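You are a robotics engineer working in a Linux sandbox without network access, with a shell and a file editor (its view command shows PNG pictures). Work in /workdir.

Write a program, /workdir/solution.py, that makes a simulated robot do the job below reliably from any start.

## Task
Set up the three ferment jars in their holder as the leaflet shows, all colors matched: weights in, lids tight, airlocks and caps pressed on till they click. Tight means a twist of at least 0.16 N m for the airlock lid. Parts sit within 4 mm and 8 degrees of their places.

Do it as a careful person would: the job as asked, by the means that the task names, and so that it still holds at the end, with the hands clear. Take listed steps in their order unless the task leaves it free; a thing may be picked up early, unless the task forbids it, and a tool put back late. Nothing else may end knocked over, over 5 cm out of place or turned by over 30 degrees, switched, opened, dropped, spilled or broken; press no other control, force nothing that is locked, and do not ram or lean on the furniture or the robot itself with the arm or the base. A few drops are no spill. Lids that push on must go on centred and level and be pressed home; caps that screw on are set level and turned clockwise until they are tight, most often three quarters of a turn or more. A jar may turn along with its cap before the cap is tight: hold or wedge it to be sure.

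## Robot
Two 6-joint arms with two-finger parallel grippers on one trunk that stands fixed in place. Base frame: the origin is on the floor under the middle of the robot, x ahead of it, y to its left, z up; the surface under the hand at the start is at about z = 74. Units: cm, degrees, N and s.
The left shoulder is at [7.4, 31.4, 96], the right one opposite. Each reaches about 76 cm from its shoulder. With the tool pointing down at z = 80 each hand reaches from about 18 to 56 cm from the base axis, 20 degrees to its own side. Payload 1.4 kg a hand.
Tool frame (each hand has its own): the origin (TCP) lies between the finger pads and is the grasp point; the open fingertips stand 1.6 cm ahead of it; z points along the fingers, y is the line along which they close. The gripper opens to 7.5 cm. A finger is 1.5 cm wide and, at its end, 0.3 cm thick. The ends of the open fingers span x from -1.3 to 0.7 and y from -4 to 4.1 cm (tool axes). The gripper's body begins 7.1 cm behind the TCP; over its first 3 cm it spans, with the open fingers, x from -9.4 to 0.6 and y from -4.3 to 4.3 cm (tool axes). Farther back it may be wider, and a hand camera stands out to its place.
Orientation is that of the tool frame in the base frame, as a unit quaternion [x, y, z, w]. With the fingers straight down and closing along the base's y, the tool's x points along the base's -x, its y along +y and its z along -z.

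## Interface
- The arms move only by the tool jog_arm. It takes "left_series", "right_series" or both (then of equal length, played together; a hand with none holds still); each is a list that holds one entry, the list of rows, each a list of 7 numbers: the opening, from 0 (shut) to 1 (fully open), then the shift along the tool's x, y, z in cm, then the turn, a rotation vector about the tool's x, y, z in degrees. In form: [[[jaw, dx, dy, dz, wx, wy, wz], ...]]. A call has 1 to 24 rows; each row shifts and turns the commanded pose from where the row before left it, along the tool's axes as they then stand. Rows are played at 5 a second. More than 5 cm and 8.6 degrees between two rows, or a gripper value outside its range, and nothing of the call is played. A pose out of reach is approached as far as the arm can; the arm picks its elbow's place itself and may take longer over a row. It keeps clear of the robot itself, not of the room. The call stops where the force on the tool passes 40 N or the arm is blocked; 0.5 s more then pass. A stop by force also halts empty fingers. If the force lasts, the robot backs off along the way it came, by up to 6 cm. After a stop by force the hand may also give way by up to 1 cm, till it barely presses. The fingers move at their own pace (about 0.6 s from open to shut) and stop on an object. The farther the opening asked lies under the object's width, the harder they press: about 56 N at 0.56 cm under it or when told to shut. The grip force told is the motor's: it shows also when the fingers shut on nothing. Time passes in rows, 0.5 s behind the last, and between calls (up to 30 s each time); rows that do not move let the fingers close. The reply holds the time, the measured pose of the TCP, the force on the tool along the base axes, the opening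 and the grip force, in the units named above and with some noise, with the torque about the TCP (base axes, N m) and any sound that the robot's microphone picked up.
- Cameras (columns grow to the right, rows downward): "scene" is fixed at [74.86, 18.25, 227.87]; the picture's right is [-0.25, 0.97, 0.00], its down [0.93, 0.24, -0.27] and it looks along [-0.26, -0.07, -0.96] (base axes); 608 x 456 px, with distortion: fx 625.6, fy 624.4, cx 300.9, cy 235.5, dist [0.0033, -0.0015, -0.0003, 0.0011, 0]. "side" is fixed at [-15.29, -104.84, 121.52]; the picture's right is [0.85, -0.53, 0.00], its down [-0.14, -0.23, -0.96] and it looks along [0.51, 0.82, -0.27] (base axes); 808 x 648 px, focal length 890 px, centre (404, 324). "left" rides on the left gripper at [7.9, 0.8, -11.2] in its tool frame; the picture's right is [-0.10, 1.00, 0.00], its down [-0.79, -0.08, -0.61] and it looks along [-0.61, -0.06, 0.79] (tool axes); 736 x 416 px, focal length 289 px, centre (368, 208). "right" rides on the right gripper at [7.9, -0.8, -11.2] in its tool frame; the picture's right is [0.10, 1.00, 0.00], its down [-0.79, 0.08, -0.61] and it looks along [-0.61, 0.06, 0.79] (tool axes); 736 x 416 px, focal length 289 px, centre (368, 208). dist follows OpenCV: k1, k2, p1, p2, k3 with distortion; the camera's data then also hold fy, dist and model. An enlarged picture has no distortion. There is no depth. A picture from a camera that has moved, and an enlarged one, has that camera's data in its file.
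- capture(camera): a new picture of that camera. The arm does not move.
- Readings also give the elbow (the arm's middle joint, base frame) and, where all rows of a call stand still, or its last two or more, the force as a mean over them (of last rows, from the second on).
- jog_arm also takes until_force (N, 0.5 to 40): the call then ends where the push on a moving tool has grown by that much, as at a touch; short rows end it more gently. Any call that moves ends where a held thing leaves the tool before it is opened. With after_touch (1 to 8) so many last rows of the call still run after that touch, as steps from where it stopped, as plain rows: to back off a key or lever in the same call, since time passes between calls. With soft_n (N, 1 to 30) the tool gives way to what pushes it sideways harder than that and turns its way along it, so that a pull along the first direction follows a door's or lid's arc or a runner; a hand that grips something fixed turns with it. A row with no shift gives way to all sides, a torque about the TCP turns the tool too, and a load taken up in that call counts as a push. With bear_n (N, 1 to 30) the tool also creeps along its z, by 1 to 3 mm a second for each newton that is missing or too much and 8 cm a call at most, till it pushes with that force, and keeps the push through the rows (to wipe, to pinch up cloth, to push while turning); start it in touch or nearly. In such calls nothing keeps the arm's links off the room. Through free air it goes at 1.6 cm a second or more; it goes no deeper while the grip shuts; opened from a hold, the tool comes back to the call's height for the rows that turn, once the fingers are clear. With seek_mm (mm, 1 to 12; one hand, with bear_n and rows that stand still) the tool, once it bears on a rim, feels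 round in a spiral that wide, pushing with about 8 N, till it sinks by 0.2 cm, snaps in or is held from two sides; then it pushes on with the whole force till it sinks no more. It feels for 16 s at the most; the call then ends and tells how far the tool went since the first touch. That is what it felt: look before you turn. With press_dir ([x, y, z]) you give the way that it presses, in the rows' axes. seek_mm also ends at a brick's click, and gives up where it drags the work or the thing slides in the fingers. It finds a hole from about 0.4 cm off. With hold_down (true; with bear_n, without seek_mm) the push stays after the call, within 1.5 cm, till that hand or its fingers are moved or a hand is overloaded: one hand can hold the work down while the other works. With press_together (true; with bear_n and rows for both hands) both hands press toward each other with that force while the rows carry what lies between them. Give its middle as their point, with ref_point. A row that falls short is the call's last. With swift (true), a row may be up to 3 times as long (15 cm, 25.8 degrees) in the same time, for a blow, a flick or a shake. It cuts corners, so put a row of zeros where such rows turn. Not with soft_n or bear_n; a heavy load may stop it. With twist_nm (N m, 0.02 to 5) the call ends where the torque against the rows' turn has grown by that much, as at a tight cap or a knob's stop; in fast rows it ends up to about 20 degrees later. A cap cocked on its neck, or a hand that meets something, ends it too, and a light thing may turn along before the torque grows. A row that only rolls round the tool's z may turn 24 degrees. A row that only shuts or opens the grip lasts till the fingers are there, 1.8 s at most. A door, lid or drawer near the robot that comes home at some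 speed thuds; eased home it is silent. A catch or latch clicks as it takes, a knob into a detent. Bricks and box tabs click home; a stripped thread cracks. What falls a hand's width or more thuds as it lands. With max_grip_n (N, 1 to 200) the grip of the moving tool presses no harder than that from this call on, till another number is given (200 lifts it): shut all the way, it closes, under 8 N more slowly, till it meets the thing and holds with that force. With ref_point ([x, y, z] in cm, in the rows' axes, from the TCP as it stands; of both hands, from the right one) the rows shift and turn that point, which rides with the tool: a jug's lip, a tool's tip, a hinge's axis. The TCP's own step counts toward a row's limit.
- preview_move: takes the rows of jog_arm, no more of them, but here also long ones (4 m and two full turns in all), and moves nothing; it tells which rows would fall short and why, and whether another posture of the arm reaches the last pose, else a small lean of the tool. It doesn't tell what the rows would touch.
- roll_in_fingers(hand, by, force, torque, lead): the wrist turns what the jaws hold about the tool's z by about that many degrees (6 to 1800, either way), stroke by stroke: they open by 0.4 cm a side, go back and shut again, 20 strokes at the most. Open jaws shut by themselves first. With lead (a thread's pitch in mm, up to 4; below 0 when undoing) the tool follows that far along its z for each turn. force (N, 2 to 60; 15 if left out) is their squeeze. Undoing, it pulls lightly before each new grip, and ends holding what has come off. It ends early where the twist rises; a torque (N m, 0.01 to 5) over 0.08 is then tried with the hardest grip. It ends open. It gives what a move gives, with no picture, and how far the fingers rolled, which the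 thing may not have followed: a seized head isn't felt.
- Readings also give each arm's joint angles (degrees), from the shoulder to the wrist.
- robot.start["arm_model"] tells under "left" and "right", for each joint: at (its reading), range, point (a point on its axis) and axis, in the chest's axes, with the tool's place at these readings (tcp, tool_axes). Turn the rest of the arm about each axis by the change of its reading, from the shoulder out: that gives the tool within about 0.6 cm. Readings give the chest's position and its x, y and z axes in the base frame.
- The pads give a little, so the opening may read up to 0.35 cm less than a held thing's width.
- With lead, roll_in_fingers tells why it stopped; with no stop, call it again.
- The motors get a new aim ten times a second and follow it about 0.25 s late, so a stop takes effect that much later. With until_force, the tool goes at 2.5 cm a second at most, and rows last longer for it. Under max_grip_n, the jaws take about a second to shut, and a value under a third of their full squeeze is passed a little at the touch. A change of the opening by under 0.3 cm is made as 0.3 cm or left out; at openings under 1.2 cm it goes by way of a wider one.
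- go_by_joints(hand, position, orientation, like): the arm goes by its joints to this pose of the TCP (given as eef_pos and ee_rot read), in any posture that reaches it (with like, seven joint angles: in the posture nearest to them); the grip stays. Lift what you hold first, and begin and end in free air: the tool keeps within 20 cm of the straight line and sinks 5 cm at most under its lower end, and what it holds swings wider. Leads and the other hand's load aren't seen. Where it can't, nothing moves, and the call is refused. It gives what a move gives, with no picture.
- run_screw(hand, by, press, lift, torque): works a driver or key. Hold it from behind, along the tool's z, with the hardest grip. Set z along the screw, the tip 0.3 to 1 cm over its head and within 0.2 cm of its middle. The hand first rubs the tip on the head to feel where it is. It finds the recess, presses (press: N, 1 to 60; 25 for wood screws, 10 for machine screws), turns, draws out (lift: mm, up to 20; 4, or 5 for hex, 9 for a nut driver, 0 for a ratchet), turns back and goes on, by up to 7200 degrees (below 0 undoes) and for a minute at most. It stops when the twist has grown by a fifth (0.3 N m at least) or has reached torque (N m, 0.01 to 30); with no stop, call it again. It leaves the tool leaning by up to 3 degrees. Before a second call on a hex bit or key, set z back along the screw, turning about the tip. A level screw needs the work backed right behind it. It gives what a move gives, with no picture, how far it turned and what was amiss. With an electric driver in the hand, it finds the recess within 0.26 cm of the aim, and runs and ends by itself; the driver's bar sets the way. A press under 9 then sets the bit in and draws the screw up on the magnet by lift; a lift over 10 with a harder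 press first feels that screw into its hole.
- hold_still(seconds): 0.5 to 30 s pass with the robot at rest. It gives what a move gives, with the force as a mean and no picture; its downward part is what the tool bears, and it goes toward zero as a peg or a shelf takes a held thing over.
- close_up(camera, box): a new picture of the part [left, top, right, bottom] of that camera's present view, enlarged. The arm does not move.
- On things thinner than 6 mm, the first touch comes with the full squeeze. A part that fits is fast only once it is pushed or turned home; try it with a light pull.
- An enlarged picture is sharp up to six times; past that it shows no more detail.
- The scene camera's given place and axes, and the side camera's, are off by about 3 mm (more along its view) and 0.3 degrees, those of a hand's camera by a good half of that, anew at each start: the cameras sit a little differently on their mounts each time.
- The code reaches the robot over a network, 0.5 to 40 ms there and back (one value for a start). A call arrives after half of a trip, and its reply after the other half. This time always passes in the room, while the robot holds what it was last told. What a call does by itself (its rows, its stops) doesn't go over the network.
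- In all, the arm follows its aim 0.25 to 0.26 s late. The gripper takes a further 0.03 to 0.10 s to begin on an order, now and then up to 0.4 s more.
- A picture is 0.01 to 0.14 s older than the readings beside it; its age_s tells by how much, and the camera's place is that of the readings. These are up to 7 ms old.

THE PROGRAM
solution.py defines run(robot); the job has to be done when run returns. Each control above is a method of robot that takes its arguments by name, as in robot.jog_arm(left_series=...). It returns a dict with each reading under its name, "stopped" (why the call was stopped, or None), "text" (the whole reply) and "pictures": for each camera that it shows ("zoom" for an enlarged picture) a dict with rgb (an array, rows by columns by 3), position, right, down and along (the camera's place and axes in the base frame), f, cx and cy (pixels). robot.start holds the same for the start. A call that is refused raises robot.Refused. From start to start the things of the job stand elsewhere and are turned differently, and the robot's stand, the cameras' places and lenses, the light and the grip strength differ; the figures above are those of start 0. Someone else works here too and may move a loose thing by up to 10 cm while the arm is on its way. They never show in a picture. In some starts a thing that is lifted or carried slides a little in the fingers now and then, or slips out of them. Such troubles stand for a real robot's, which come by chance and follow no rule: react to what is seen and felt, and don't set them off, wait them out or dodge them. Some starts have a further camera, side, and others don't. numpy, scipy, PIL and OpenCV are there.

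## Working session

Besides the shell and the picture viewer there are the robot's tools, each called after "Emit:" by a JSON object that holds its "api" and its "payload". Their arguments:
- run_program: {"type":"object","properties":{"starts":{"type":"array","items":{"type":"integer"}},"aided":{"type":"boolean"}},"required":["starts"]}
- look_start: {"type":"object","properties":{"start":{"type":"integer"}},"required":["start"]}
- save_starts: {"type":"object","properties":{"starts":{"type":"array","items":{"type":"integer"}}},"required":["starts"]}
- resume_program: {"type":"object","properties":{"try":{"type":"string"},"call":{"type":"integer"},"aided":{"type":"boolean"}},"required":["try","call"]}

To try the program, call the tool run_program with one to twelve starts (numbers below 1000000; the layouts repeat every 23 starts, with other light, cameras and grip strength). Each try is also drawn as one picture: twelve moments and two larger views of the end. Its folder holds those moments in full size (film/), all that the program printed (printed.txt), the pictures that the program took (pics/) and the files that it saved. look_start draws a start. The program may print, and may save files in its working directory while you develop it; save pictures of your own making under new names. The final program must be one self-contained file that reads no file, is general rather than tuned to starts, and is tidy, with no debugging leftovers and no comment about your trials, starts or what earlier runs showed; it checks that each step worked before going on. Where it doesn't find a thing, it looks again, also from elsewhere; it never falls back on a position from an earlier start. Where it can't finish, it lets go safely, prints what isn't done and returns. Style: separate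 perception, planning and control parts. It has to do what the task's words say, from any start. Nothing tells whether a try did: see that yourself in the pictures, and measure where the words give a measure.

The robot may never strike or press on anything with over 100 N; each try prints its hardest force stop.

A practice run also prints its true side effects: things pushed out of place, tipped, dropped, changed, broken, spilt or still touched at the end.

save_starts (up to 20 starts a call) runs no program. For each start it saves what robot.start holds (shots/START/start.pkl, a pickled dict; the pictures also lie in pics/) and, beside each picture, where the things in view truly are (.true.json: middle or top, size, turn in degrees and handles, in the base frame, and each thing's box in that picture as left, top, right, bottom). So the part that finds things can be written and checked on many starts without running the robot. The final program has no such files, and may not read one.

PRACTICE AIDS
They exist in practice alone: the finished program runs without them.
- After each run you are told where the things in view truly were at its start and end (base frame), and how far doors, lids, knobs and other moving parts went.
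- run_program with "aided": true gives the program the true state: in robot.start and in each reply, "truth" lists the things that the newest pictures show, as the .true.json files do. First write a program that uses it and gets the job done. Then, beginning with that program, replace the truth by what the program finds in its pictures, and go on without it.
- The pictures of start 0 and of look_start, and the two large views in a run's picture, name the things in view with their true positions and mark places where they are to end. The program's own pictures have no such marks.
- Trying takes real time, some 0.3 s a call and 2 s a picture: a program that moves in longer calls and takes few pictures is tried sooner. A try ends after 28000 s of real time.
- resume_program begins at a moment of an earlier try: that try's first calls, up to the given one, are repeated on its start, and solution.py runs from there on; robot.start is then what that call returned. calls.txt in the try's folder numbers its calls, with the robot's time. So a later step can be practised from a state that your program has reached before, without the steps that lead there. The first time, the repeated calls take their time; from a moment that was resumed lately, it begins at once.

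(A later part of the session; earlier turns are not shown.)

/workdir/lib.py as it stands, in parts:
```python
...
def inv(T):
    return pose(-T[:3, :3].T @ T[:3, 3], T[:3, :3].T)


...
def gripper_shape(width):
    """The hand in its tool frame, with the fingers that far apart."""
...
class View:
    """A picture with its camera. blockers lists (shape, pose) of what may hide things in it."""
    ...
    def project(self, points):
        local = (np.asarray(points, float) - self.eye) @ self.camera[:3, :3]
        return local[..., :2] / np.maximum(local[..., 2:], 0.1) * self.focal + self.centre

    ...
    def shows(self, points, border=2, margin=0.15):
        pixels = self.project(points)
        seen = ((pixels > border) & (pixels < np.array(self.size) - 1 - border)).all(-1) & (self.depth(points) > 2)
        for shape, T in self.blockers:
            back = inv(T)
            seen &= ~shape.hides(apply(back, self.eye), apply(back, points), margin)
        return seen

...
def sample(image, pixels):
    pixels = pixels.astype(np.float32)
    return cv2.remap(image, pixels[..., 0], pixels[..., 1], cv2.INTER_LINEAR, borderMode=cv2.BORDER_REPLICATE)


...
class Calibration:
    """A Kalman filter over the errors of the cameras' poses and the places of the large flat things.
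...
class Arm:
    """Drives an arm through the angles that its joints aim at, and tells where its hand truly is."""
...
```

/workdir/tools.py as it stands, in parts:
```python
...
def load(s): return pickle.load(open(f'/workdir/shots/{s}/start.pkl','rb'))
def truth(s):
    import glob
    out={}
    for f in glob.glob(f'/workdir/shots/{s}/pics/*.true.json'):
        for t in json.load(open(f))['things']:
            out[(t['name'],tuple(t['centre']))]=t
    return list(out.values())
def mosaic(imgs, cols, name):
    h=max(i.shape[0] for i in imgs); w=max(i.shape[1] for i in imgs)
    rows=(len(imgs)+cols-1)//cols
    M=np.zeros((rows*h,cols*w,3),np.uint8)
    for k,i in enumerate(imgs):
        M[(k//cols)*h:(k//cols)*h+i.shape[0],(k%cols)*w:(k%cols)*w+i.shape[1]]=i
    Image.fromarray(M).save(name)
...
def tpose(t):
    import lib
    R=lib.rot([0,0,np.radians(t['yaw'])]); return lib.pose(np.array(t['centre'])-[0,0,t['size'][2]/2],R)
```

Emit:
{"api": "run_program", "payload": {"starts": [23,24,25,27,28,29,32,33], "aided": true}}

```text
start 23: the program ran to its end; ended at 17 s after 17 calls; force stops 0; side effects: none; picture: runs/009_start23/film.png
truly, at the start (base frame, cm): jar holder middle [42.8, 14.9, 74.9], turned 30.0 degrees; cabbage ferment jar middle [56.2, 45.2, 80.2], turned -157.0 degrees; pickling weight middle [46.1, 58.3, 76.0], turned -155.0 degrees; beet ferment jar middle [54.5, 35.5, 80.2], turned -90.0 degrees; pickling weight middle [41.3, 48.4, 76.2], turned 179.0 degrees; carrot ferment jar middle [54.5, 53.5, 80.2], turned -90.0 degrees; pickling weight middle [47.0, 35.2, 76.2], turned 109.0 degrees; airlock lid middle [49.0, -25.5, 76.1], turned 90.0 degrees; airlock middle [67.2, -11.1, 75.6], turned 177.0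 degrees; airlock cap middle [39.0, -13.8, 75.5], turned 175.0 degrees; airlock lid middle [48.2, -5.2, 76.1], turned 9.0 degrees; airlock middle [41.3, -21.5, 76.4], turned 164.0 degrees; airlock cap middle [42.5, -27.5, 75.5], turned -3.0 degrees; airlock lid middle [49.0, -16.5, 76.1], turned 90.0 degrees; airlock middle [57.0, -25.5, 78.7], turned 90.0 degrees; airlock cap middle [39.3, -5.4, 75.5], turned 1.0 degrees
truly, at the end (base frame, cm): jar holder middle [42.8, 14.9, 74.9], turned 30.0 degrees; cabbage ferment jar middle [56.2, 45.2, 80.2], turned -157.0 degrees; pickling weight middle [46.1, 58.3, 76.0], turned -155.0 degrees; beet ferment jar middle [54.5, 35.5, 80.2], turned -90.0 degrees; pickling weight middle [41.3, 48.4, 76.2], turned 179.0 degrees; carrot ferment jar middle [54.5, 53.5, 80.2], turned -90.0 degrees; pickling weight middle [47.0, 35.2, 76.2], turned 109.0 degrees; airlock lid middle [49.0, -25.5, 76.1], turned 90.0 degrees; airlock middle [67.2, -11.1, 75.6], turned 177.0 degrees; airlock cap middle [39.0, -13.8, 75.5], turned 175.0 degrees; airlock lid middle [48.2, -5.2, 76.1], turned 9.0 degrees; airlock middle [41.3, -21.5, 76.4], turned 164.0 degrees; airlock cap middle [42.5, -27.5, 75.5], turned -3.0 degrees; airlock lid middle [49.0, -16.5, 76.1], turned 90.0 degrees; airlock middle [57.0, -25.5, 78.7], turned 90.0 degrees; airlock cap middle [39.3, -5.4, 75.5], turned 1.0 degrees
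left [-0.01 -0.1   0.17] [-0.3 -0.8  0. ] [-0.013  0.044  0.017] [0.01 0.02 0.07]
left [ 0.12  0.14 -0.01] [ 0.5 -0.1 -0.3] [0.017 0.008 0.023] [ 0.05 -0.02 -0.01]
left [ 0.02  0.05 -0.07] [0.1 0.2 0.2] [ 0.048 -0.052  0.056] [-0.02 -0.13  0.  ]
right [ 0.02 -0.02  0.31] [-0.3 -0.3 -0.3] [0.019 0.027 0.005] [ 0.06 -0.04  0.03]
right [0.16 0.12 0.15] [ 0.4 -0.3  0.7] [0.007 0.063 0.   ] [0.05 0.02 0.12]
right [-0.05 -0.06 -0.01] [-0.1 -0.3 -0.1] [-0.019  0.079  0.011] [0.03 0.01 0.06]

start 24: the program ran to its end; ended at 17 s after 17 calls; force stops 0; side effects: none; picture: runs/009_start24/film.png
truly, at the start (base frame, cm): jar holder middle [46.8, 15.6, 74.9], turned -35.0 degrees; cabbage ferment jar middle [59.3, 49.0, 80.2], turned -7.0 degrees; pickling weight middle [46.1, 55.8, 76.2], turned 81.0 degrees; beet ferment jar middle [60.9, 38.4, 80.2], turned -27.0 degrees; pickling weight middle [45.2, 45.9, 76.2], turned -1.0 degrees; carrot ferment jar middle [56.7, 59.2, 80.0], turned -34.0 degrees; pickling weight middle [51.9, 38.2, 76.2], turned 91.0 degrees; airlock lid middle [53.5, -27.9, 76.1], turned 156.0 degrees; airlock middle [63.5, -3.9, 76.4], turned 97.0 degrees; airlock cap middle [46.0, -16.5, 75.5], turned 90.0 degrees; airlock lid middle [53.9, -6.2, 76.1], turned 135.0 degrees; airlock middle [62.0, -16.5, 78.7], turned 90.0 degrees; airlock cap middle [46.0, -25.5, 75.5], turned 90.0 degrees; airlock lid middle [54.0, -16.5, 76.1], turned 90.0 degrees; airlock middle [61.2, -21.6, 76.4], turned 87.0 degrees; airlock cap middle [46.0, -7.5, 75.5], turned 90.0 degrees
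truly, at the end (base frame, cm): jar holder middle [46.8, 15.6, 74.9], turned -35.0 degrees; cabbage ferment jar middle [59.3, 49.0, 80.2], turned -7.0 degrees; pickling weight middle [46.1, 55.8, 76.2], turned 81.0 degrees; beet ferment jar middle [60.9, 38.4, 80.2], turned -27.0 degrees; pickling weight middle [45.2, 45.9, 76.2], turned -1.0 degrees; carrot ferment jar middle [56.7, 59.2, 80.0], turned -34.0 degrees; pickling weight middle [51.9, 38.2, 76.2], turned 91.0 degrees; airlock lid middle [53.5, -27.9, 76.1], turned 156.0 degrees; airlock middle [63.5, -3.9, 76.4], turned 97.0 degrees; airlock cap middle [46.0, -16.5, 75.5], turned 90.0 degrees; airlock lid middle [53.9, -6.2, 76.1], turned 135.0 degrees; airlock middle [62.0, -16.5, 78.7], turned 90.0 degrees; airlock cap middle [46.0, -25.5, 75.5], turned 90.0 degrees; airlock lid middle [54.0, -16.5, 76.1], turned 90.0 degrees; airlock middle [61.2, -21.6, 76.4], turned 87.0 degrees; airlock cap middle [46.0, -7.5, 75.5], turned 90.0 degrees
left [ 0.   -0.18  0.2 ] [-0.5 -0.3  0.1] [-0.002  0.028  0.04 ] [-0.01 -0.01 -0.01]
left [ 0.08  0.15 -0.07] [ 0.5 -0.3 -0.4] [ 0.023 -0.029 -0.007] [ 0.01  0.07 -0.08]
left [ 0.02 -0.12  0.05] [-0.1 -0.2  0. ] [ 0.042 -0.097  0.027] [-0.07  0.02 -0.  ]
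right [-0.05 -0.13  0.22] [-0.4 -0.  -0.2] [ 0.02  -0.014  0.024] [ 0.01 -0.07 -0.05]
right [0.11 0.08 0.15] [ 0.3 -0.3  0.5] [-0.012  0.068  0.002] [0.05 0.01 0.01]
right [0.15 0.03 0.11] [ 0.1 -0.5 -0.1] [-0.022  0.027  0.019] [ 0.06  0.04 -0.01]

start 25: the program ran to its end; ended at 19 s after 17 calls; force stops 0; side effects: none; picture: runs/009_start25/film.png
truly, at the start (base frame, cm): jar holder middle [51.2, 5.8, 74.9], turned 14.0 degrees; cabbage ferment jar middle [66.7, 28.9, 79.8], turned -6.0 degrees; pickling weight middle [48.5, 38.5, 76.2], turned 90.0 degrees; beet ferment jar middle [59.5, 20.5, 80.2], turned -90.0 degrees; pickling weight middle [50.2, 30.0, 76.2], turned 165.0 degrees; carrot ferment jar middle [58.4, 41.8, 80.2], turned -110.0 degrees; pickling weight middle [51.7, 23.2, 76.2], turned -120.0 degrees; airlock lid middle [54.0, -40.5, 76.1], turned 90.0 degrees; airlock middle [61.9, -15.8, 75.8], turned 143.0 degrees; airlock cap middle [44.8, -30.5, 75.5], turned 110.0 degrees; airlock lid middle [54.0, -22.5, 76.1], turned 90.0 degrees; airlock middle [70.1, -27.6, 75.6], turned -176.0 degrees; airlock cap middle [45.8, -37.6, 75.5], turned -23.0 degrees; airlock lid middle [54.0, -31.5, 76.1], turned 90.0 degrees; airlock middle [64.8, -35.0, 76.3], turned -87.0 degrees; airlock cap middle [46.0, -22.5, 75.5], turned 90.0 degrees
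truly, at the end (base frame, cm): jar holder middle [51.2, 5.8, 74.9], turned 14.0 degrees; cabbage ferment jar middle [66.7, 28.9, 79.8], turned -6.0 degrees; pickling weight middle [48.5, 38.5, 76.2], turned 90.0 degrees; beet ferment jar middle [59.5, 20.5, 80.2], turned -90.0 degrees; pickling weight middle [50.2, 30.0, 76.2], turned 165.0 degrees; carrot ferment jar middle [58.4, 41.8, 80.2], turned -110.0 degrees; pickling weight middle [51.7, 23.2, 76.2], turned -120.0 degrees; airlock lid middle [54.0, -40.5, 76.1], turned 90.0 degrees; airlock middle [61.9, -15.8, 75.8], turned 143.0 degrees; airlock cap middle [44.8, -30.5, 75.5], turned 110.0 degrees; airlock lid middle [54.0, -22.5, 76.1], turned 90.0 degrees; airlock middle [70.1, -27.6, 75.6], turned -176.0 degrees; airlock cap middle [45.8, -37.6, 75.5], turned -23.0 degrees; airlock lid middle [54.0, -31.5, 76.1], turned 90.0 degrees; airlock middle [64.8, -35.0, 76.3], turned -87.0 degrees; airlock cap middle [46.0, -22.5, 75.5], turned 90.0 degrees
left [0.07 0.11 0.31] [ 0.5 -0.4  0.1] [0.061 0.022 0.025] [-0.01 -0.02  0.04]
left [ 0.09 -0.04 -0.02] [-0.2 -0.1 -0.2] [-0.035  0.006 -0.011] [0.07 0.06 0.04]
left [ 0.03  0.04 -0.  ] [0.4 0.  0.3] [-0.027 -0.037  0.029] [ 0.01  0.01 -0.02]
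right [ 0.05 -0.04 -0.04] [-0.4  0.3 -0.1] [-0.014  0.007  0.009] [-0.06 -0.04  0.03]
right [0.26 0.04 0.29] [ 0.5 -0.8  0.5] [-0.015  0.019  0.013] [-0.05 -0.04  0.04]
right [0.03 0.06 0.3 ] [-0.1 -0.4 -0.1] [0.013 0.008 0.01 ] [-0.05 -0.09 -0.02]

start 27: the program ran to its end; ended at 19 s after 17 calls; force stops 0; side effects: none; picture: runs/009_start27/film.png
truly, at the start (base frame, cm): jar holder middle [52.0, 12.9, 74.9], turned -4.0 degrees; cabbage ferment jar middle [56.6, 44.4, 80.2], turned -106.0 degrees; pickling weight middle [44.3, 54.0, 76.2], turned 177.0 degrees; beet ferment jar middle [59.9, 31.1, 80.2], turned 70.0 degrees; pickling weight middle [43.9, 46.1, 76.2], turned -33.0 degrees; carrot ferment jar middle [55.2, 56.4, 80.2], turned 135.0 degrees; pickling weight middle [49.4, 33.3, 76.2], turned -138.0 degrees; airlock lid middle [51.4, -26.0, 76.1], turned -11.0 degrees; airlock middle [70.9, -9.6, 75.6], turned 164.0 degrees; airlock cap middle [44.8, -15.3, 75.5], turned 4.0 degrees; airlock lid middle [54.0, -7.5, 76.1], turned 90.0 degrees; airlock middle [61.4, 4.4, 75.6], turned -58.0 degrees; airlock cap middle [43.8, -23.1, 75.5], turned 83.0 degrees; airlock lid middle [55.7, -15.9, 76.1], turned 12.0 degrees; airlock middle [57.8, -20.1, 76.4], turned 130.0 degrees; airlock cap middle [44.8, -7.6, 75.5], turned 138.0 degrees
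truly, at the end (base frame, cm): jar holder middle [52.0, 12.9, 74.9], turned -4.0 degrees; cabbage ferment jar middle [56.6, 44.4, 80.2], turned -106.0 degrees; pickling weight middle [44.3, 54.0, 76.2], turned 177.0 degrees; beet ferment jar middle [59.9, 31.1, 80.2], turned 70.0 degrees; pickling weight middle [43.9, 46.1, 76.2], turned -33.0 degrees; carrot ferment jar middle [55.2, 56.4, 80.2], turned 135.0 degrees; pickling weight middle [49.4, 33.3, 76.2], turned -138.0 degrees; airlock lid middle [51.4, -26.0, 76.1], turned -11.0 degrees; airlock middle [70.9, -9.6, 75.6], turned 164.0 degrees; airlock cap middle [44.8, -15.3, 75.5], turned 4.0 degrees; airlock lid middle [54.0, -7.5, 76.1], turned 90.0 degrees; airlock middle [61.4, 4.4, 75.6], turned -58.0 degrees; airlock cap middle [43.8, -23.1, 75.5], turned 83.0 degrees; airlock lid middle [55.7, -15.9, 76.1], turned 12.0 degrees; airlock middle [57.8, -20.1, 76.4], turned 130.0 degrees; airlock cap middle [44.8, -7.6, 75.5], turned 138.0 degrees
left [-0.11  0.14  0.26] [ 0.3 -0.1  0.1] [ 0.01  -0.009 -0.04 ] [-0.01  0.02 -0.02]
left [ 0.19 -0.26  0.18] [-0.4 -0.7  0.2] [-0.026 -0.004  0.009] [-0.02  0.02 -0.  ]
left [ 0.11  0.03 -0.05] [ 0.3 -0.3 -0.1] [ 0.05   0.034 -0.028] [-0.01 -0.02 -0.  ]
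right [ 0.01 -0.12  0.23] [-0.5 -0.4  0.1] [-0.011 -0.008 -0.03 ] [-0.05  0.04  0.07]
right [ 0.06  0.1  -0.03] [ 0.3 -0.  -0.4] [ 0.014 -0.037 -0.008] [ 0.02  0.03 -0.02]
right [ 0.15 -0.07  0.13] [-0.4 -0.3 -0.1] [ 0.023 -0.066 -0.036] [-0.02  0.04  0.02]

start 28: the program ran to its end; ended at 17 s after 17 calls; force stops 0; side effects: none; picture: runs/009_start28/film.png
truly, at the start (base frame, cm): jar holder middle [47.0, 19.0, 74.9], turned -90.0 degrees; cabbage ferment jar middle [60.6, 51.7, 79.9], turned 176.0 degrees; pickling weight middle [45.9, 57.7, 76.2], turned -71.0 degrees; beet ferment jar middle [59.9, 38.7, 80.0], turned -123.0 degrees; pickling weight middle [46.5, 48.2, 76.2], turned -42.0 degrees; carrot ferment jar middle [56.9, 64.3, 79.9], turned 32.0 degrees; pickling weight middle [38.1, 48.7, 76.0], turned 81.0 degrees; airlock lid middle [49.0, -20.5, 76.1], turned 90.0 degrees; airlock middle [55.7, -7.2, 76.4], turned -114.0 degrees; airlock cap middle [41.0, -11.5, 75.5], turned 90.0 degrees; airlock lid middle [49.0, -2.5, 76.1], turned 90.0 degrees; airlock middle [55.2, -16.7, 76.4], turned -127.0 degrees; airlock cap middle [38.8, -18.6, 75.5], turned -56.0 degrees; airlock lid middle [49.0, -11.5, 76.1], turned 90.0 degrees; airlock middle [61.2, -32.9, 75.6], turned 92.0 degrees; airlock cap middle [39.9, 0.0, 75.5], turned 16.0 degrees
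truly, at the end (base frame, cm): jar holder middle [47.0, 19.0, 74.9], turned -90.0 degrees; cabbage ferment jar middle [60.6, 51.7, 79.9], turned 176.0 degrees; pickling weight middle [45.9, 57.7, 76.2], turned -71.0 degrees; beet ferment jar middle [59.9, 38.7, 80.0], turned -123.0 degrees; pickling weight middle [46.5, 48.2, 76.2], turned -42.0 degrees; carrot ferment jar middle [56.9, 64.3, 79.9], turned 32.0 degrees; pickling weight middle [38.1, 48.7, 76.0], turned 81.0 degrees; airlock lid middle [49.0, -20.5, 76.1], turned 90.0 degrees; airlock middle [55.7, -7.2, 76.4], turned -114.0 degrees; airlock cap middle [41.0, -11.5, 75.5], turned 90.0 degrees; airlock lid middle [49.0, -2.5, 76.1], turned 90.0 degrees; airlock middle [55.2, -16.7, 76.4], turned -127.0 degrees; airlock cap middle [38.8, -18.6, 75.5], turned -56.0 degrees; airlock lid middle [49.0, -11.5, 76.1], turned 90.0 degrees; airlock middle [61.2, -32.9, 75.6], turned 92.0 degrees; airlock cap middle [39.9, 0.0, 75.5], turned 16.0 degrees
left [-0.08  0.24  0.14] [ 0.1 -0.   0.5] [-0.008  0.026  0.004] [0.06 0.05 0.  ]
left [-0.05 -0.06  0.21] [-0.2 -0.1 -0.4] [-0.003 -0.021  0.024] [ 0.05  0.05 -0.04]
left [0.12 0.18 0.1 ] [ 0.2 -0.3  0.4] [ 0.077 -0.022 -0.031] [0.03 0.01 0.01]
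right [0.06 0.01 0.15] [-0.3 -0.5 -0.3] [0.04  0.016 0.02 ] [ 0.02 -0.03 -0.05]
right [ 0.19  0.   -0.01] [ 0.2 -0.2  0.2] [-0.004  0.005 -0.01 ] [ 0.   -0.01 -0.01]
right [ 0.01 -0.01  0.19] [-0.3 -0.  -0.5] [-0.039 -0.019 -0.024] [-0.02 -0.   -0.04]

start 29: the program ran to its end; ended at 18 s after 17 calls; force stops 0; side effects: none; picture: runs/009_start29/film.png
truly, at the start (base frame, cm): jar holder middle [56.0, 12.4, 74.9], turned -156.0 degrees; cabbage ferment jar middle [66.0, 44.3, 79.9], turned -168.0 degrees; pickling weight middle [45.7, 54.4, 76.2], turned -21.0 degrees; beet ferment jar middle [59.5, 35.5, 80.2], turned -90.0 degrees; pickling weight middle [44.5, 41.9, 76.2], turned -12.0 degrees; carrot ferment jar middle [61.0, 59.3, 79.9], turned 60.0 degrees; pickling weight middle [52.4, 32.6, 76.2], turned -15.0 degrees; airlock lid middle [53.1, -25.2, 76.1], turned 87.0 degrees; airlock middle [70.9, -6.6, 75.6], turned 177.0 degrees; airlock cap middle [43.6, -16.6, 75.5], turned -75.0 degrees; airlock lid middle [57.5, -8.1, 76.1], turned -9.0 degrees; airlock middle [62.1, -19.8, 76.4], turned 93.0 degrees; airlock cap middle [44.1, -24.8, 75.5], turned -56.0 degrees; airlock lid middle [53.5, -16.3, 76.1], turned 87.0 degrees; airlock middle [61.1, -25.6, 78.7], turned 87.0 degrees; airlock cap middle [43.7, -8.9, 75.5], turned 19.0 degrees
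truly, at the end (base frame, cm): jar holder middle [56.0, 12.4, 74.9], turned -156.0 degrees; cabbage ferment jar middle [66.0, 44.3, 79.9], turned -168.0 degrees; pickling weight middle [45.7, 54.4, 76.2], turned -21.0 degrees; beet ferment jar middle [59.5, 35.5, 80.2], turned -90.0 degrees; pickling weight middle [44.5, 41.9, 76.2], turned -12.0 degrees; carrot ferment jar middle [61.0, 59.3, 79.9], turned 60.0 degrees; pickling weight middle [52.4, 32.6, 76.2], turned -15.0 degrees; airlock lid middle [53.1, -25.2, 76.1], turned 87.0 degrees; airlock middle [70.9, -6.6, 75.6], turned 177.0 degrees; airlock cap middle [43.6, -16.6, 75.5], turned -75.0 degrees; airlock lid middle [57.5, -8.1, 76.1], turned -9.0 degrees; airlock middle [62.1, -19.8, 76.4], turned 93.0 degrees; airlock cap middle [44.1, -24.8, 75.5], turned -56.0 degrees; airlock lid middle [53.5, -16.3, 76.1], turned 87.0 degrees; airlock middle [61.1, -25.6, 78.7], turned 87.0 degrees; airlock cap middle [43.7, -8.9, 75.5], turned 19.0 degrees
left [ 0.01 -0.    0.12] [0.2 0.  0.1] [-0.007  0.068  0.046] [ 0.   -0.    0.02]
left [ 0.1  -0.02 -0.05] [-0.3 -0.1 -0.3] [-0.004 -0.005  0.02 ] [-0.04 -0.02  0.01]
left [0.15 0.11 0.02] [0.1 0.1 0.2] [-0.008 -0.052  0.06 ] [-0.09 -0.04  0.03]
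right [ 0.12 -0.15  0.36] [-0.4 -0.3 -0.1] [0.03  0.002 0.007] [-0.03 -0.03  0.09]
right [0.16 0.11 0.02] [ 0.4 -0.2  0.3] [0.029 0.003 0.005] [ 0.   -0.01 -0.01]
right [-0.04 -0.11 -0.26] [-0.4  0.1 -0.1] [-0.008  0.067 -0.029] [0.   0.07 0.09]

start 32: the program ran to its end; ended at 19 s after 17 calls; force stops 0; side effects: none; picture: runs/009_start32/film.png
truly, at the start (base frame, cm): jar holder middle [54.8, 18.0, 74.9], turned 14.0 degrees; cabbage ferment jar middle [59.5, 44.5, 80.2], turned -90.0 degrees; pickling weight middle [43.3, 49.9, 76.1], turned -14.0 degrees; beet ferment jar middle [66.8, 34.3, 79.8], turned 5.0 degrees; pickling weight middle [45.2, 42.3, 76.2], turned -6.0 degrees; carrot ferment jar middle [62.8, 55.6, 80.2], turned -27.0 degrees; pickling weight middle [44.7, 32.3, 76.2], turned -102.0 degrees; airlock lid middle [53.6, -27.2, 76.1], turned 88.0 degrees; airlock middle [62.3, -2.3, 75.6], turned -176.0 degrees; airlock cap middle [44.7, -17.6, 75.5], turned 145.0 degrees; airlock lid middle [53.4, -5.8, 76.1], turned 91.0 degrees; airlock middle [61.3, -14.3, 76.4], turned 70.0 degrees; airlock cap middle [45.6, -27.0, 75.5], turned 88.0 degrees; airlock lid middle [53.9, -18.2, 76.1], turned 88.0 degrees; airlock middle [61.6, -27.4, 78.7], turned 88.0 degrees; airlock cap middle [44.2, -7.6, 75.5], turned -54.0 degrees
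truly, at the end (base frame, cm): jar holder middle [54.8, 18.0, 74.9], turned 14.0 degrees; cabbage ferment jar middle [59.5, 44.5, 80.2], turned -90.0 degrees; pickling weight middle [43.3, 49.9, 76.1], turned -14.0 degrees; beet ferment jar middle [66.8, 34.3, 79.8], turned 5.0 degrees; pickling weight middle [45.2, 42.3, 76.2], turned -6.0 degrees; carrot ferment jar middle [62.8, 55.6, 80.2], turned -27.0 degrees; pickling weight middle [44.7, 32.3, 76.2], turned -102.0 degrees; airlock lid middle [53.6, -27.2, 76.1], turned 88.0 degrees; airlock middle [62.3, -2.3, 75.6], turned -176.0 degrees; airlock cap middle [44.7, -17.6, 75.5], turned 145.0 degrees; airlock lid middle [53.4, -5.8, 76.1], turned 91.0 degrees; airlock middle [61.3, -14.3, 76.4], turned 70.0 degrees; airlock cap middle [45.6, -27.0, 75.5], turned 88.0 degrees; airlock lid middle [53.9, -18.2, 76.1], turned 88.0 degrees; airlock middle [61.6, -27.4, 78.7], turned 88.0 degrees; airlock cap middle [44.2, -7.6, 75.5], turned -54.0 degrees
left [0.11 0.17 0.25] [ 0.5 -0.3  0.1] [0.027 0.069 0.06 ] [0.06 0.04 0.02]
left [-0.09 -0.04 -0.09] [-0.3  0.1  0.2] [ 0.036 -0.025  0.048] [-0.04 -0.04 -0.03]
left [-0.   -0.03  0.03] [ 0.1 -0.  -0.5] [ 0.021 -0.049  0.076] [ 0.   -0.   -0.03]
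right [ 0.14 -0.03  0.23] [-0.3 -0.3 -0.1] [ 0.019 -0.033  0.04 ] [-0.01 -0.   -0.05]
right [0.05 0.01 0.08] [ 0.3 -0.3  0.3] [0.006 0.031 0.008] [0.02 0.02 0.07]
right [-0.03 -0.09 -0.08] [-0.3  0.  -0.2] [-0.027  0.042  0.041] [0.08 0.01 0.02]

start 33: the program ran to its end; ended at 19 s after 17 calls; force stops 0; side effects: none; picture: runs/009_start33/film.png
truly, at the start (base frame, cm): jar holder middle [41.7, 0.0, 74.9], turned 94.0 degrees; cabbage ferment jar middle [51.9, 31.4, 80.2], turned -10.0 degrees; pickling weight middle [40.5, 38.4, 76.2], turned 126.0 degrees; beet ferment jar middle [57.8, 19.2, 80.2], turned 168.0 degrees; pickling weight middle [38.8, 28.4, 76.2], turned 37.0 degrees; carrot ferment jar middle [60.5, 39.7, 80.0], turned -154.0 degrees; pickling weight middle [45.8, 19.1, 76.2], turned -9.0 degrees; airlock lid middle [45.2, -39.2, 76.1], turned 89.0 degrees; airlock middle [66.5, -25.1, 75.6], turned 174.0 degrees; airlock cap middle [39.3, -25.0, 75.5], turned -52.0 degrees; airlock lid middle [47.0, -23.7, 76.1], turned 78.0 degrees; airlock middle [65.5, -32.3, 75.6], turned 179.0 degrees; airlock cap middle [38.6, -40.2, 75.5], turned 0.0 degrees; airlock lid middle [51.7, -31.7, 76.1], turned 90.0 degrees; airlock middle [50.5, -40.4, 76.4], turned 178.0 degrees; airlock cap middle [58.8, -18.8, 75.3], turned 78.0 degrees
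truly, at the end (base frame, cm): jar holder middle [41.7, 0.0, 74.9], turned 94.0 degrees; cabbage ferment jar middle [51.9, 31.4, 80.2], turned -10.0 degrees; pickling weight middle [40.5, 38.4, 76.2], turned 126.0 degrees; beet ferment jar middle [57.8, 19.2, 80.2], turned 168.0 degrees; pickling weight middle [38.8, 28.4, 76.2], turned 37.0 degrees; carrot ferment jar middle [60.5, 39.7, 80.0], turned -154.0 degrees; pickling weight middle [45.8, 19.1, 76.2], turned -9.0 degrees; airlock lid middle [45.2, -39.2, 76.1], turned 89.0 degrees; airlock middle [66.5, -25.1, 75.6], turned 174.0 degrees; airlock cap middle [39.3, -25.0, 75.5], turned -52.0 degrees; airlock lid middle [47.0, -23.7, 76.1], turned 78.0 degrees; airlock middle [65.5, -32.3, 75.6], turned 179.0 degrees; airlock cap middle [38.6, -40.2, 75.5], turned 0.0 degrees; airlock lid middle [51.7, -31.7, 76.1], turned 90.0 degrees; airlock middle [50.5, -40.4, 76.4], turned 178.0 degrees; airlock cap middle [58.8, -18.8, 75.3], turned 78.0 degrees
left [-0.14 -0.11  0.33] [ 0.3 -0.   0.2] [0.048 0.06  0.019] [ 0.03  0.   -0.  ]
left [ 0.13 -0.05 -0.19] [-0.3 -0.2 -0. ] [-0.018  0.027  0.016] [-0.02  0.02  0.  ]
left [ 0.24  0.14 -0.15] [0.4 0.1 0.3] [-0.014 -0.009  0.056] [-0.06 -0.05 -0.05]
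right [ 0.18 -0.23  0.19] [-0.5 -0.2  0. ] [-0.003  0.003  0.024] [ 0.04 -0.03 -0.02]
right [-0.11 -0.01 -0.1 ] [ 0.3  0.4 -0.4] [0.038 0.02  0.019] [ 0.03 -0.02 -0.02]
right [0.14 0.06 0.2 ] [-0.1 -0.5  0.3] [-0.019  0.159  0.077] [ 0.1  -0.05  0.19]
```

```bash
cd /workdir && cat > /tmp/m.py <<'E'
import sys; sys.path.insert(0,'/workdir')
from tools import *
ims=[]
for s in (27,32):
    L=pickle.load(open(f'runs/009_start{s}/log.pkl','rb'))
    ims+=[cv2.resize(e['pic']['rgb'],(600,int(600*e['pic']['rgb'].shape[0]/e['pic']['rgb'].shape[1])),interpolation=cv2.INTER_AREA)[:340] for e in L['log']]
mosaic(ims,3,'tmp/a.png')
E
python3 /tmp/m.py
```

```text
(no output)
```

View /workdir/tmp/a.png

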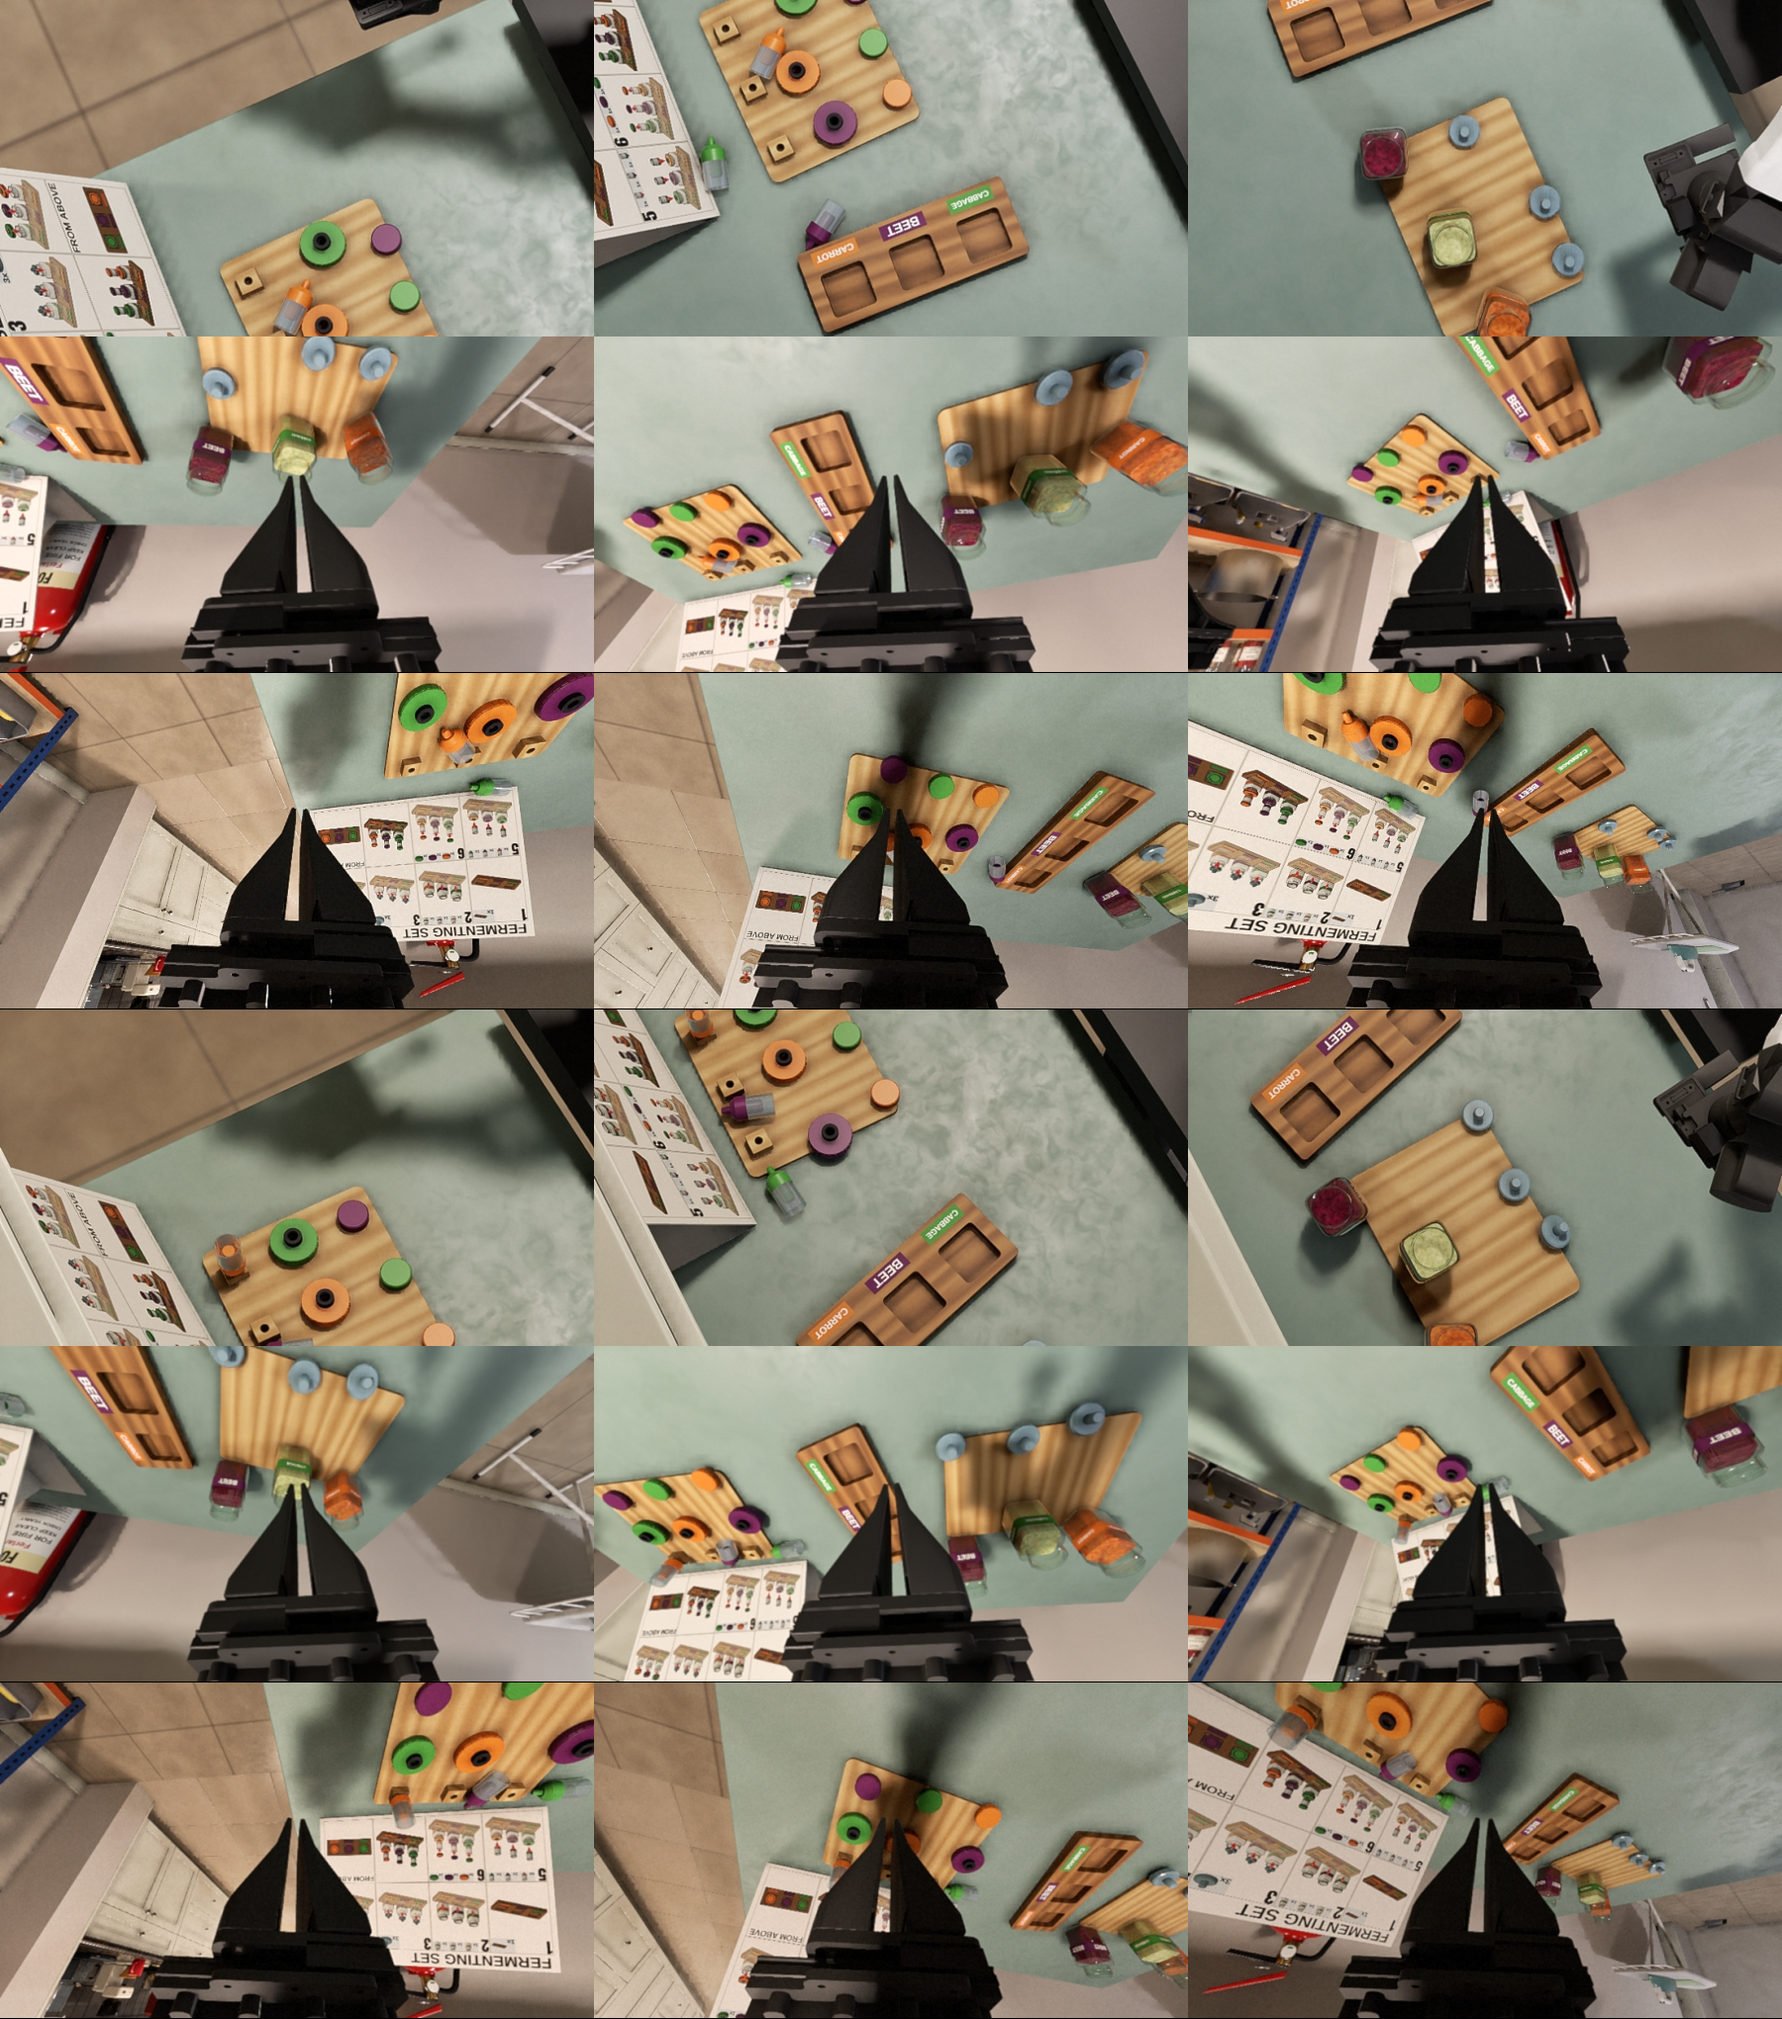

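```bash
cd /workdir && cat > exp_col.py <<'E'
import sys; sys.path.insert(0,'/workdir')
from tools import *
from lib import *
np.set_printoptions(precision=2,suppress=True,linewidth=170)
class R: pass
rows=[]
for s in (23,24,25,27,28,29,32,33):
    L=pickle.load(open(f'runs/009_start{s}/log.pkl','rb')); r=R(); r.start=L['start']
    T=truth(s%23); H=tpose([t for t in T if t['name']=='jar holder'][0])
    cal=Calibration([]); arms={n:Arm(r,n,cal) for n in('left','right')}
    for k,e in enumerate(L['log']):
        v=View(e['pic'])
        if e['cam']!='scene':
            a=arms[e['cam']]; v.blockers=[(gripper_shape(e['width']),v.camera@inv(a.mount))]
        hsv=cv2.cvtColor(cv2.GaussianBlur(v.rgb.astype('f4')/255,(0,0),1),cv2.COLOR_RGB2HSV)
        g=np.array([(x,y,74) for x in range(22,36) for y in range(-35,55,2)]+[(x,y,74) for x in range(66,78) for y in range(10,55,2)],float); g=g[v.shows(g)]
        if len(g)<10: continue
        c=sample(v.rgb,v.project(g)[None])[0].astype(float); c=c[np.argsort(c.sum(1))]
        n=len(c); print(s,k,e['cam'],n,*[ (np.median(cc/cc[:,1:2],0)[[0,2]],int(np.median(cc[:,1]))) for cc in (c[:n//5],c[2*n//5:3*n//5],c[-n//5:])])
E
python3 exp_col.py | awk 'NR%2==0'
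```

```text
23 1 scene 649 (array([0.94, 0.86]), 85) (array([0.91, 0.86]), 111) (array([0.96, 0.89]), 153)
23 3 left 233 (array([0.91, 0.84]), 121) (array([0.91, 0.84]), 129) (array([0.92, 0.84]), 134)
23 5 left 402 (array([0.95, 0.8 ]), 94) (array([0.91, 0.84]), 131) (array([0.94, 0.86]), 162)
23 8 right 492 (array([0.88, 0.86]), 84) (array([0.88, 0.86]), 102) (array([0.89, 0.9 ]), 116)
24 1 scene 535 (array([1.16, 0.84]), 70) (array([0.98, 0.86]), 161) (array([1.03, 0.9 ]), 192)
24 3 left 237 (array([2.04, 0.93]), 43) (array([0.97, 0.85]), 146) (array([0.97, 0.85]), 150)
24 5 left 407 (array([1.03, 0.81]), 59) (array([0.97, 0.85]), 144) (array([0.99, 0.87]), 164)
24 8 right 498 (array([1.27, 0.83]), 110) (array([0.96, 0.87]), 162) (array([0.96, 0.9 ]), 174)
25 1 scene 348 (array([1.02, 0.76]), 101) (array([0.96, 0.82]), 148) (array([0.97, 0.83]), 166)
25 3 left 236 (array([0.96, 0.8 ]), 74) (array([1.01, 0.79]), 161) (array([1.01, 0.82]), 179)
25 5 left 404 (array([1.02, 0.78]), 65) (array([1.01, 0.82]), 149) (array([1.04, 0.84]), 184)
25 8 right 501 (array([2.17, 0.87]), 40) (array([0.99, 0.86]), 163) (array([1.01, 0.9 ]), 174)
27 1 scene 544 (array([0.91, 0.93]), 147) (array([0.93, 0.94]), 166) (array([0.97, 0.96]), 191)
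27 3 left 236 (array([2.03, 1.06]), 49) (array([0.95, 0.92]), 168) (array([0.95, 0.92]), 182)
27 5 left 401 (array([0.95, 0.89]), 117) (array([0.95, 0.92]), 165) (array([0.97, 0.94]), 200)
27 8 right 496 (array([0.92, 0.91]), 129) (array([0.93, 0.92]), 165) (array([0.94, 0.96]), 175)
28 1 scene 587 (array([0.92, 0.88]), 128) (array([0.94, 0.89]), 161) (array([0.98, 0.92]), 183)
28 3 left 237 (array([1.04, 0.87]), 91) (array([0.91, 0.85]), 151) (array([0.92, 0.85]), 155)
28 5 left 402 (array([0.92, 0.84]), 83) (array([0.91, 0.85]), 146) (array([0.94, 0.86]), 176)
28 8 right 490 (array([0.9, 0.9]), 138) (array([0.91, 0.93]), 172) (array([0.93, 0.97]), 192)
29 1 scene 586 (array([0.88, 0.98]), 145) (array([0.89, 0.99]), 184) (array([0.94, 1.  ]), 211)
29 3 left 239 (array([1.29, 0.95]), 83) (array([0.85, 0.98]), 150) (array([0.86, 0.98]), 157)
29 5 left 405 (array([1.5 , 0.95]), 53) (array([0.86, 0.97]), 138) (array([0.89, 0.99]), 183)
29 8 right 499 (array([1.53, 0.93]), 50) (array([0.91, 0.98]), 138) (array([0.93, 1.01]), 157)
32 1 scene 526 (array([0.95, 0.87]), 130) (array([0.97, 0.9 ]), 156) (array([0.99, 0.91]), 173)
32 3 left 237 (array([2.08, 0.91]), 39) (array([0.93, 0.86]), 142) (array([0.93, 0.89]), 159)
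32 5 left 404 (array([1.59, 0.85]), 60) (array([0.94, 0.85]), 132) (array([0.95, 0.9 ]), 190)
32 8 right 502 (array([1.53, 0.62]), 59) (array([0.96, 0.9 ]), 138) (array([0.97, 0.95]), 154)
33 1 scene 519 (array([1.02, 1.03]), 35) (array([0.89, 0.98]), 158) (array([0.94, 0.98]), 185)
33 3 left 240 (array([1.17, 0.9 ]), 98) (array([0.86, 0.96]), 137) (array([0.87, 0.96]), 142)
33 5 left 403 (array([0.85, 0.95]), 71) (array([0.87, 0.96]), 133) (array([0.89, 0.95]), 150)
33 8 right 501 (array([1.68, 0.87]), 51) (array([0.91, 0.98]), 153) (array([0.94, 1.01]), 175)/workdir/exp_col.py:19: RuntimeWarning: invalid value encountered in divide
  n=len(c); print(s,k,e['cam'],n,*[ (np.median(cc/cc[:,1:2],0)[[0,2]],int(np.median(cc[:,1]))) for cc in (c[:n//5],c[2*n//5:3*n//5],c[-n//5:])])
/workdir/exp_col.py:19: RuntimeWarning: divide by zero encountered in divide
  n=len(c); print(s,k,e['cam'],n,*[ (np.median(cc/cc[:,1:2],0)[[0,2]],int(np.median(cc[:,1]))) for cc in (c[:n//5],c[2*n//5:3*n//5],c[-n//5:])])
```

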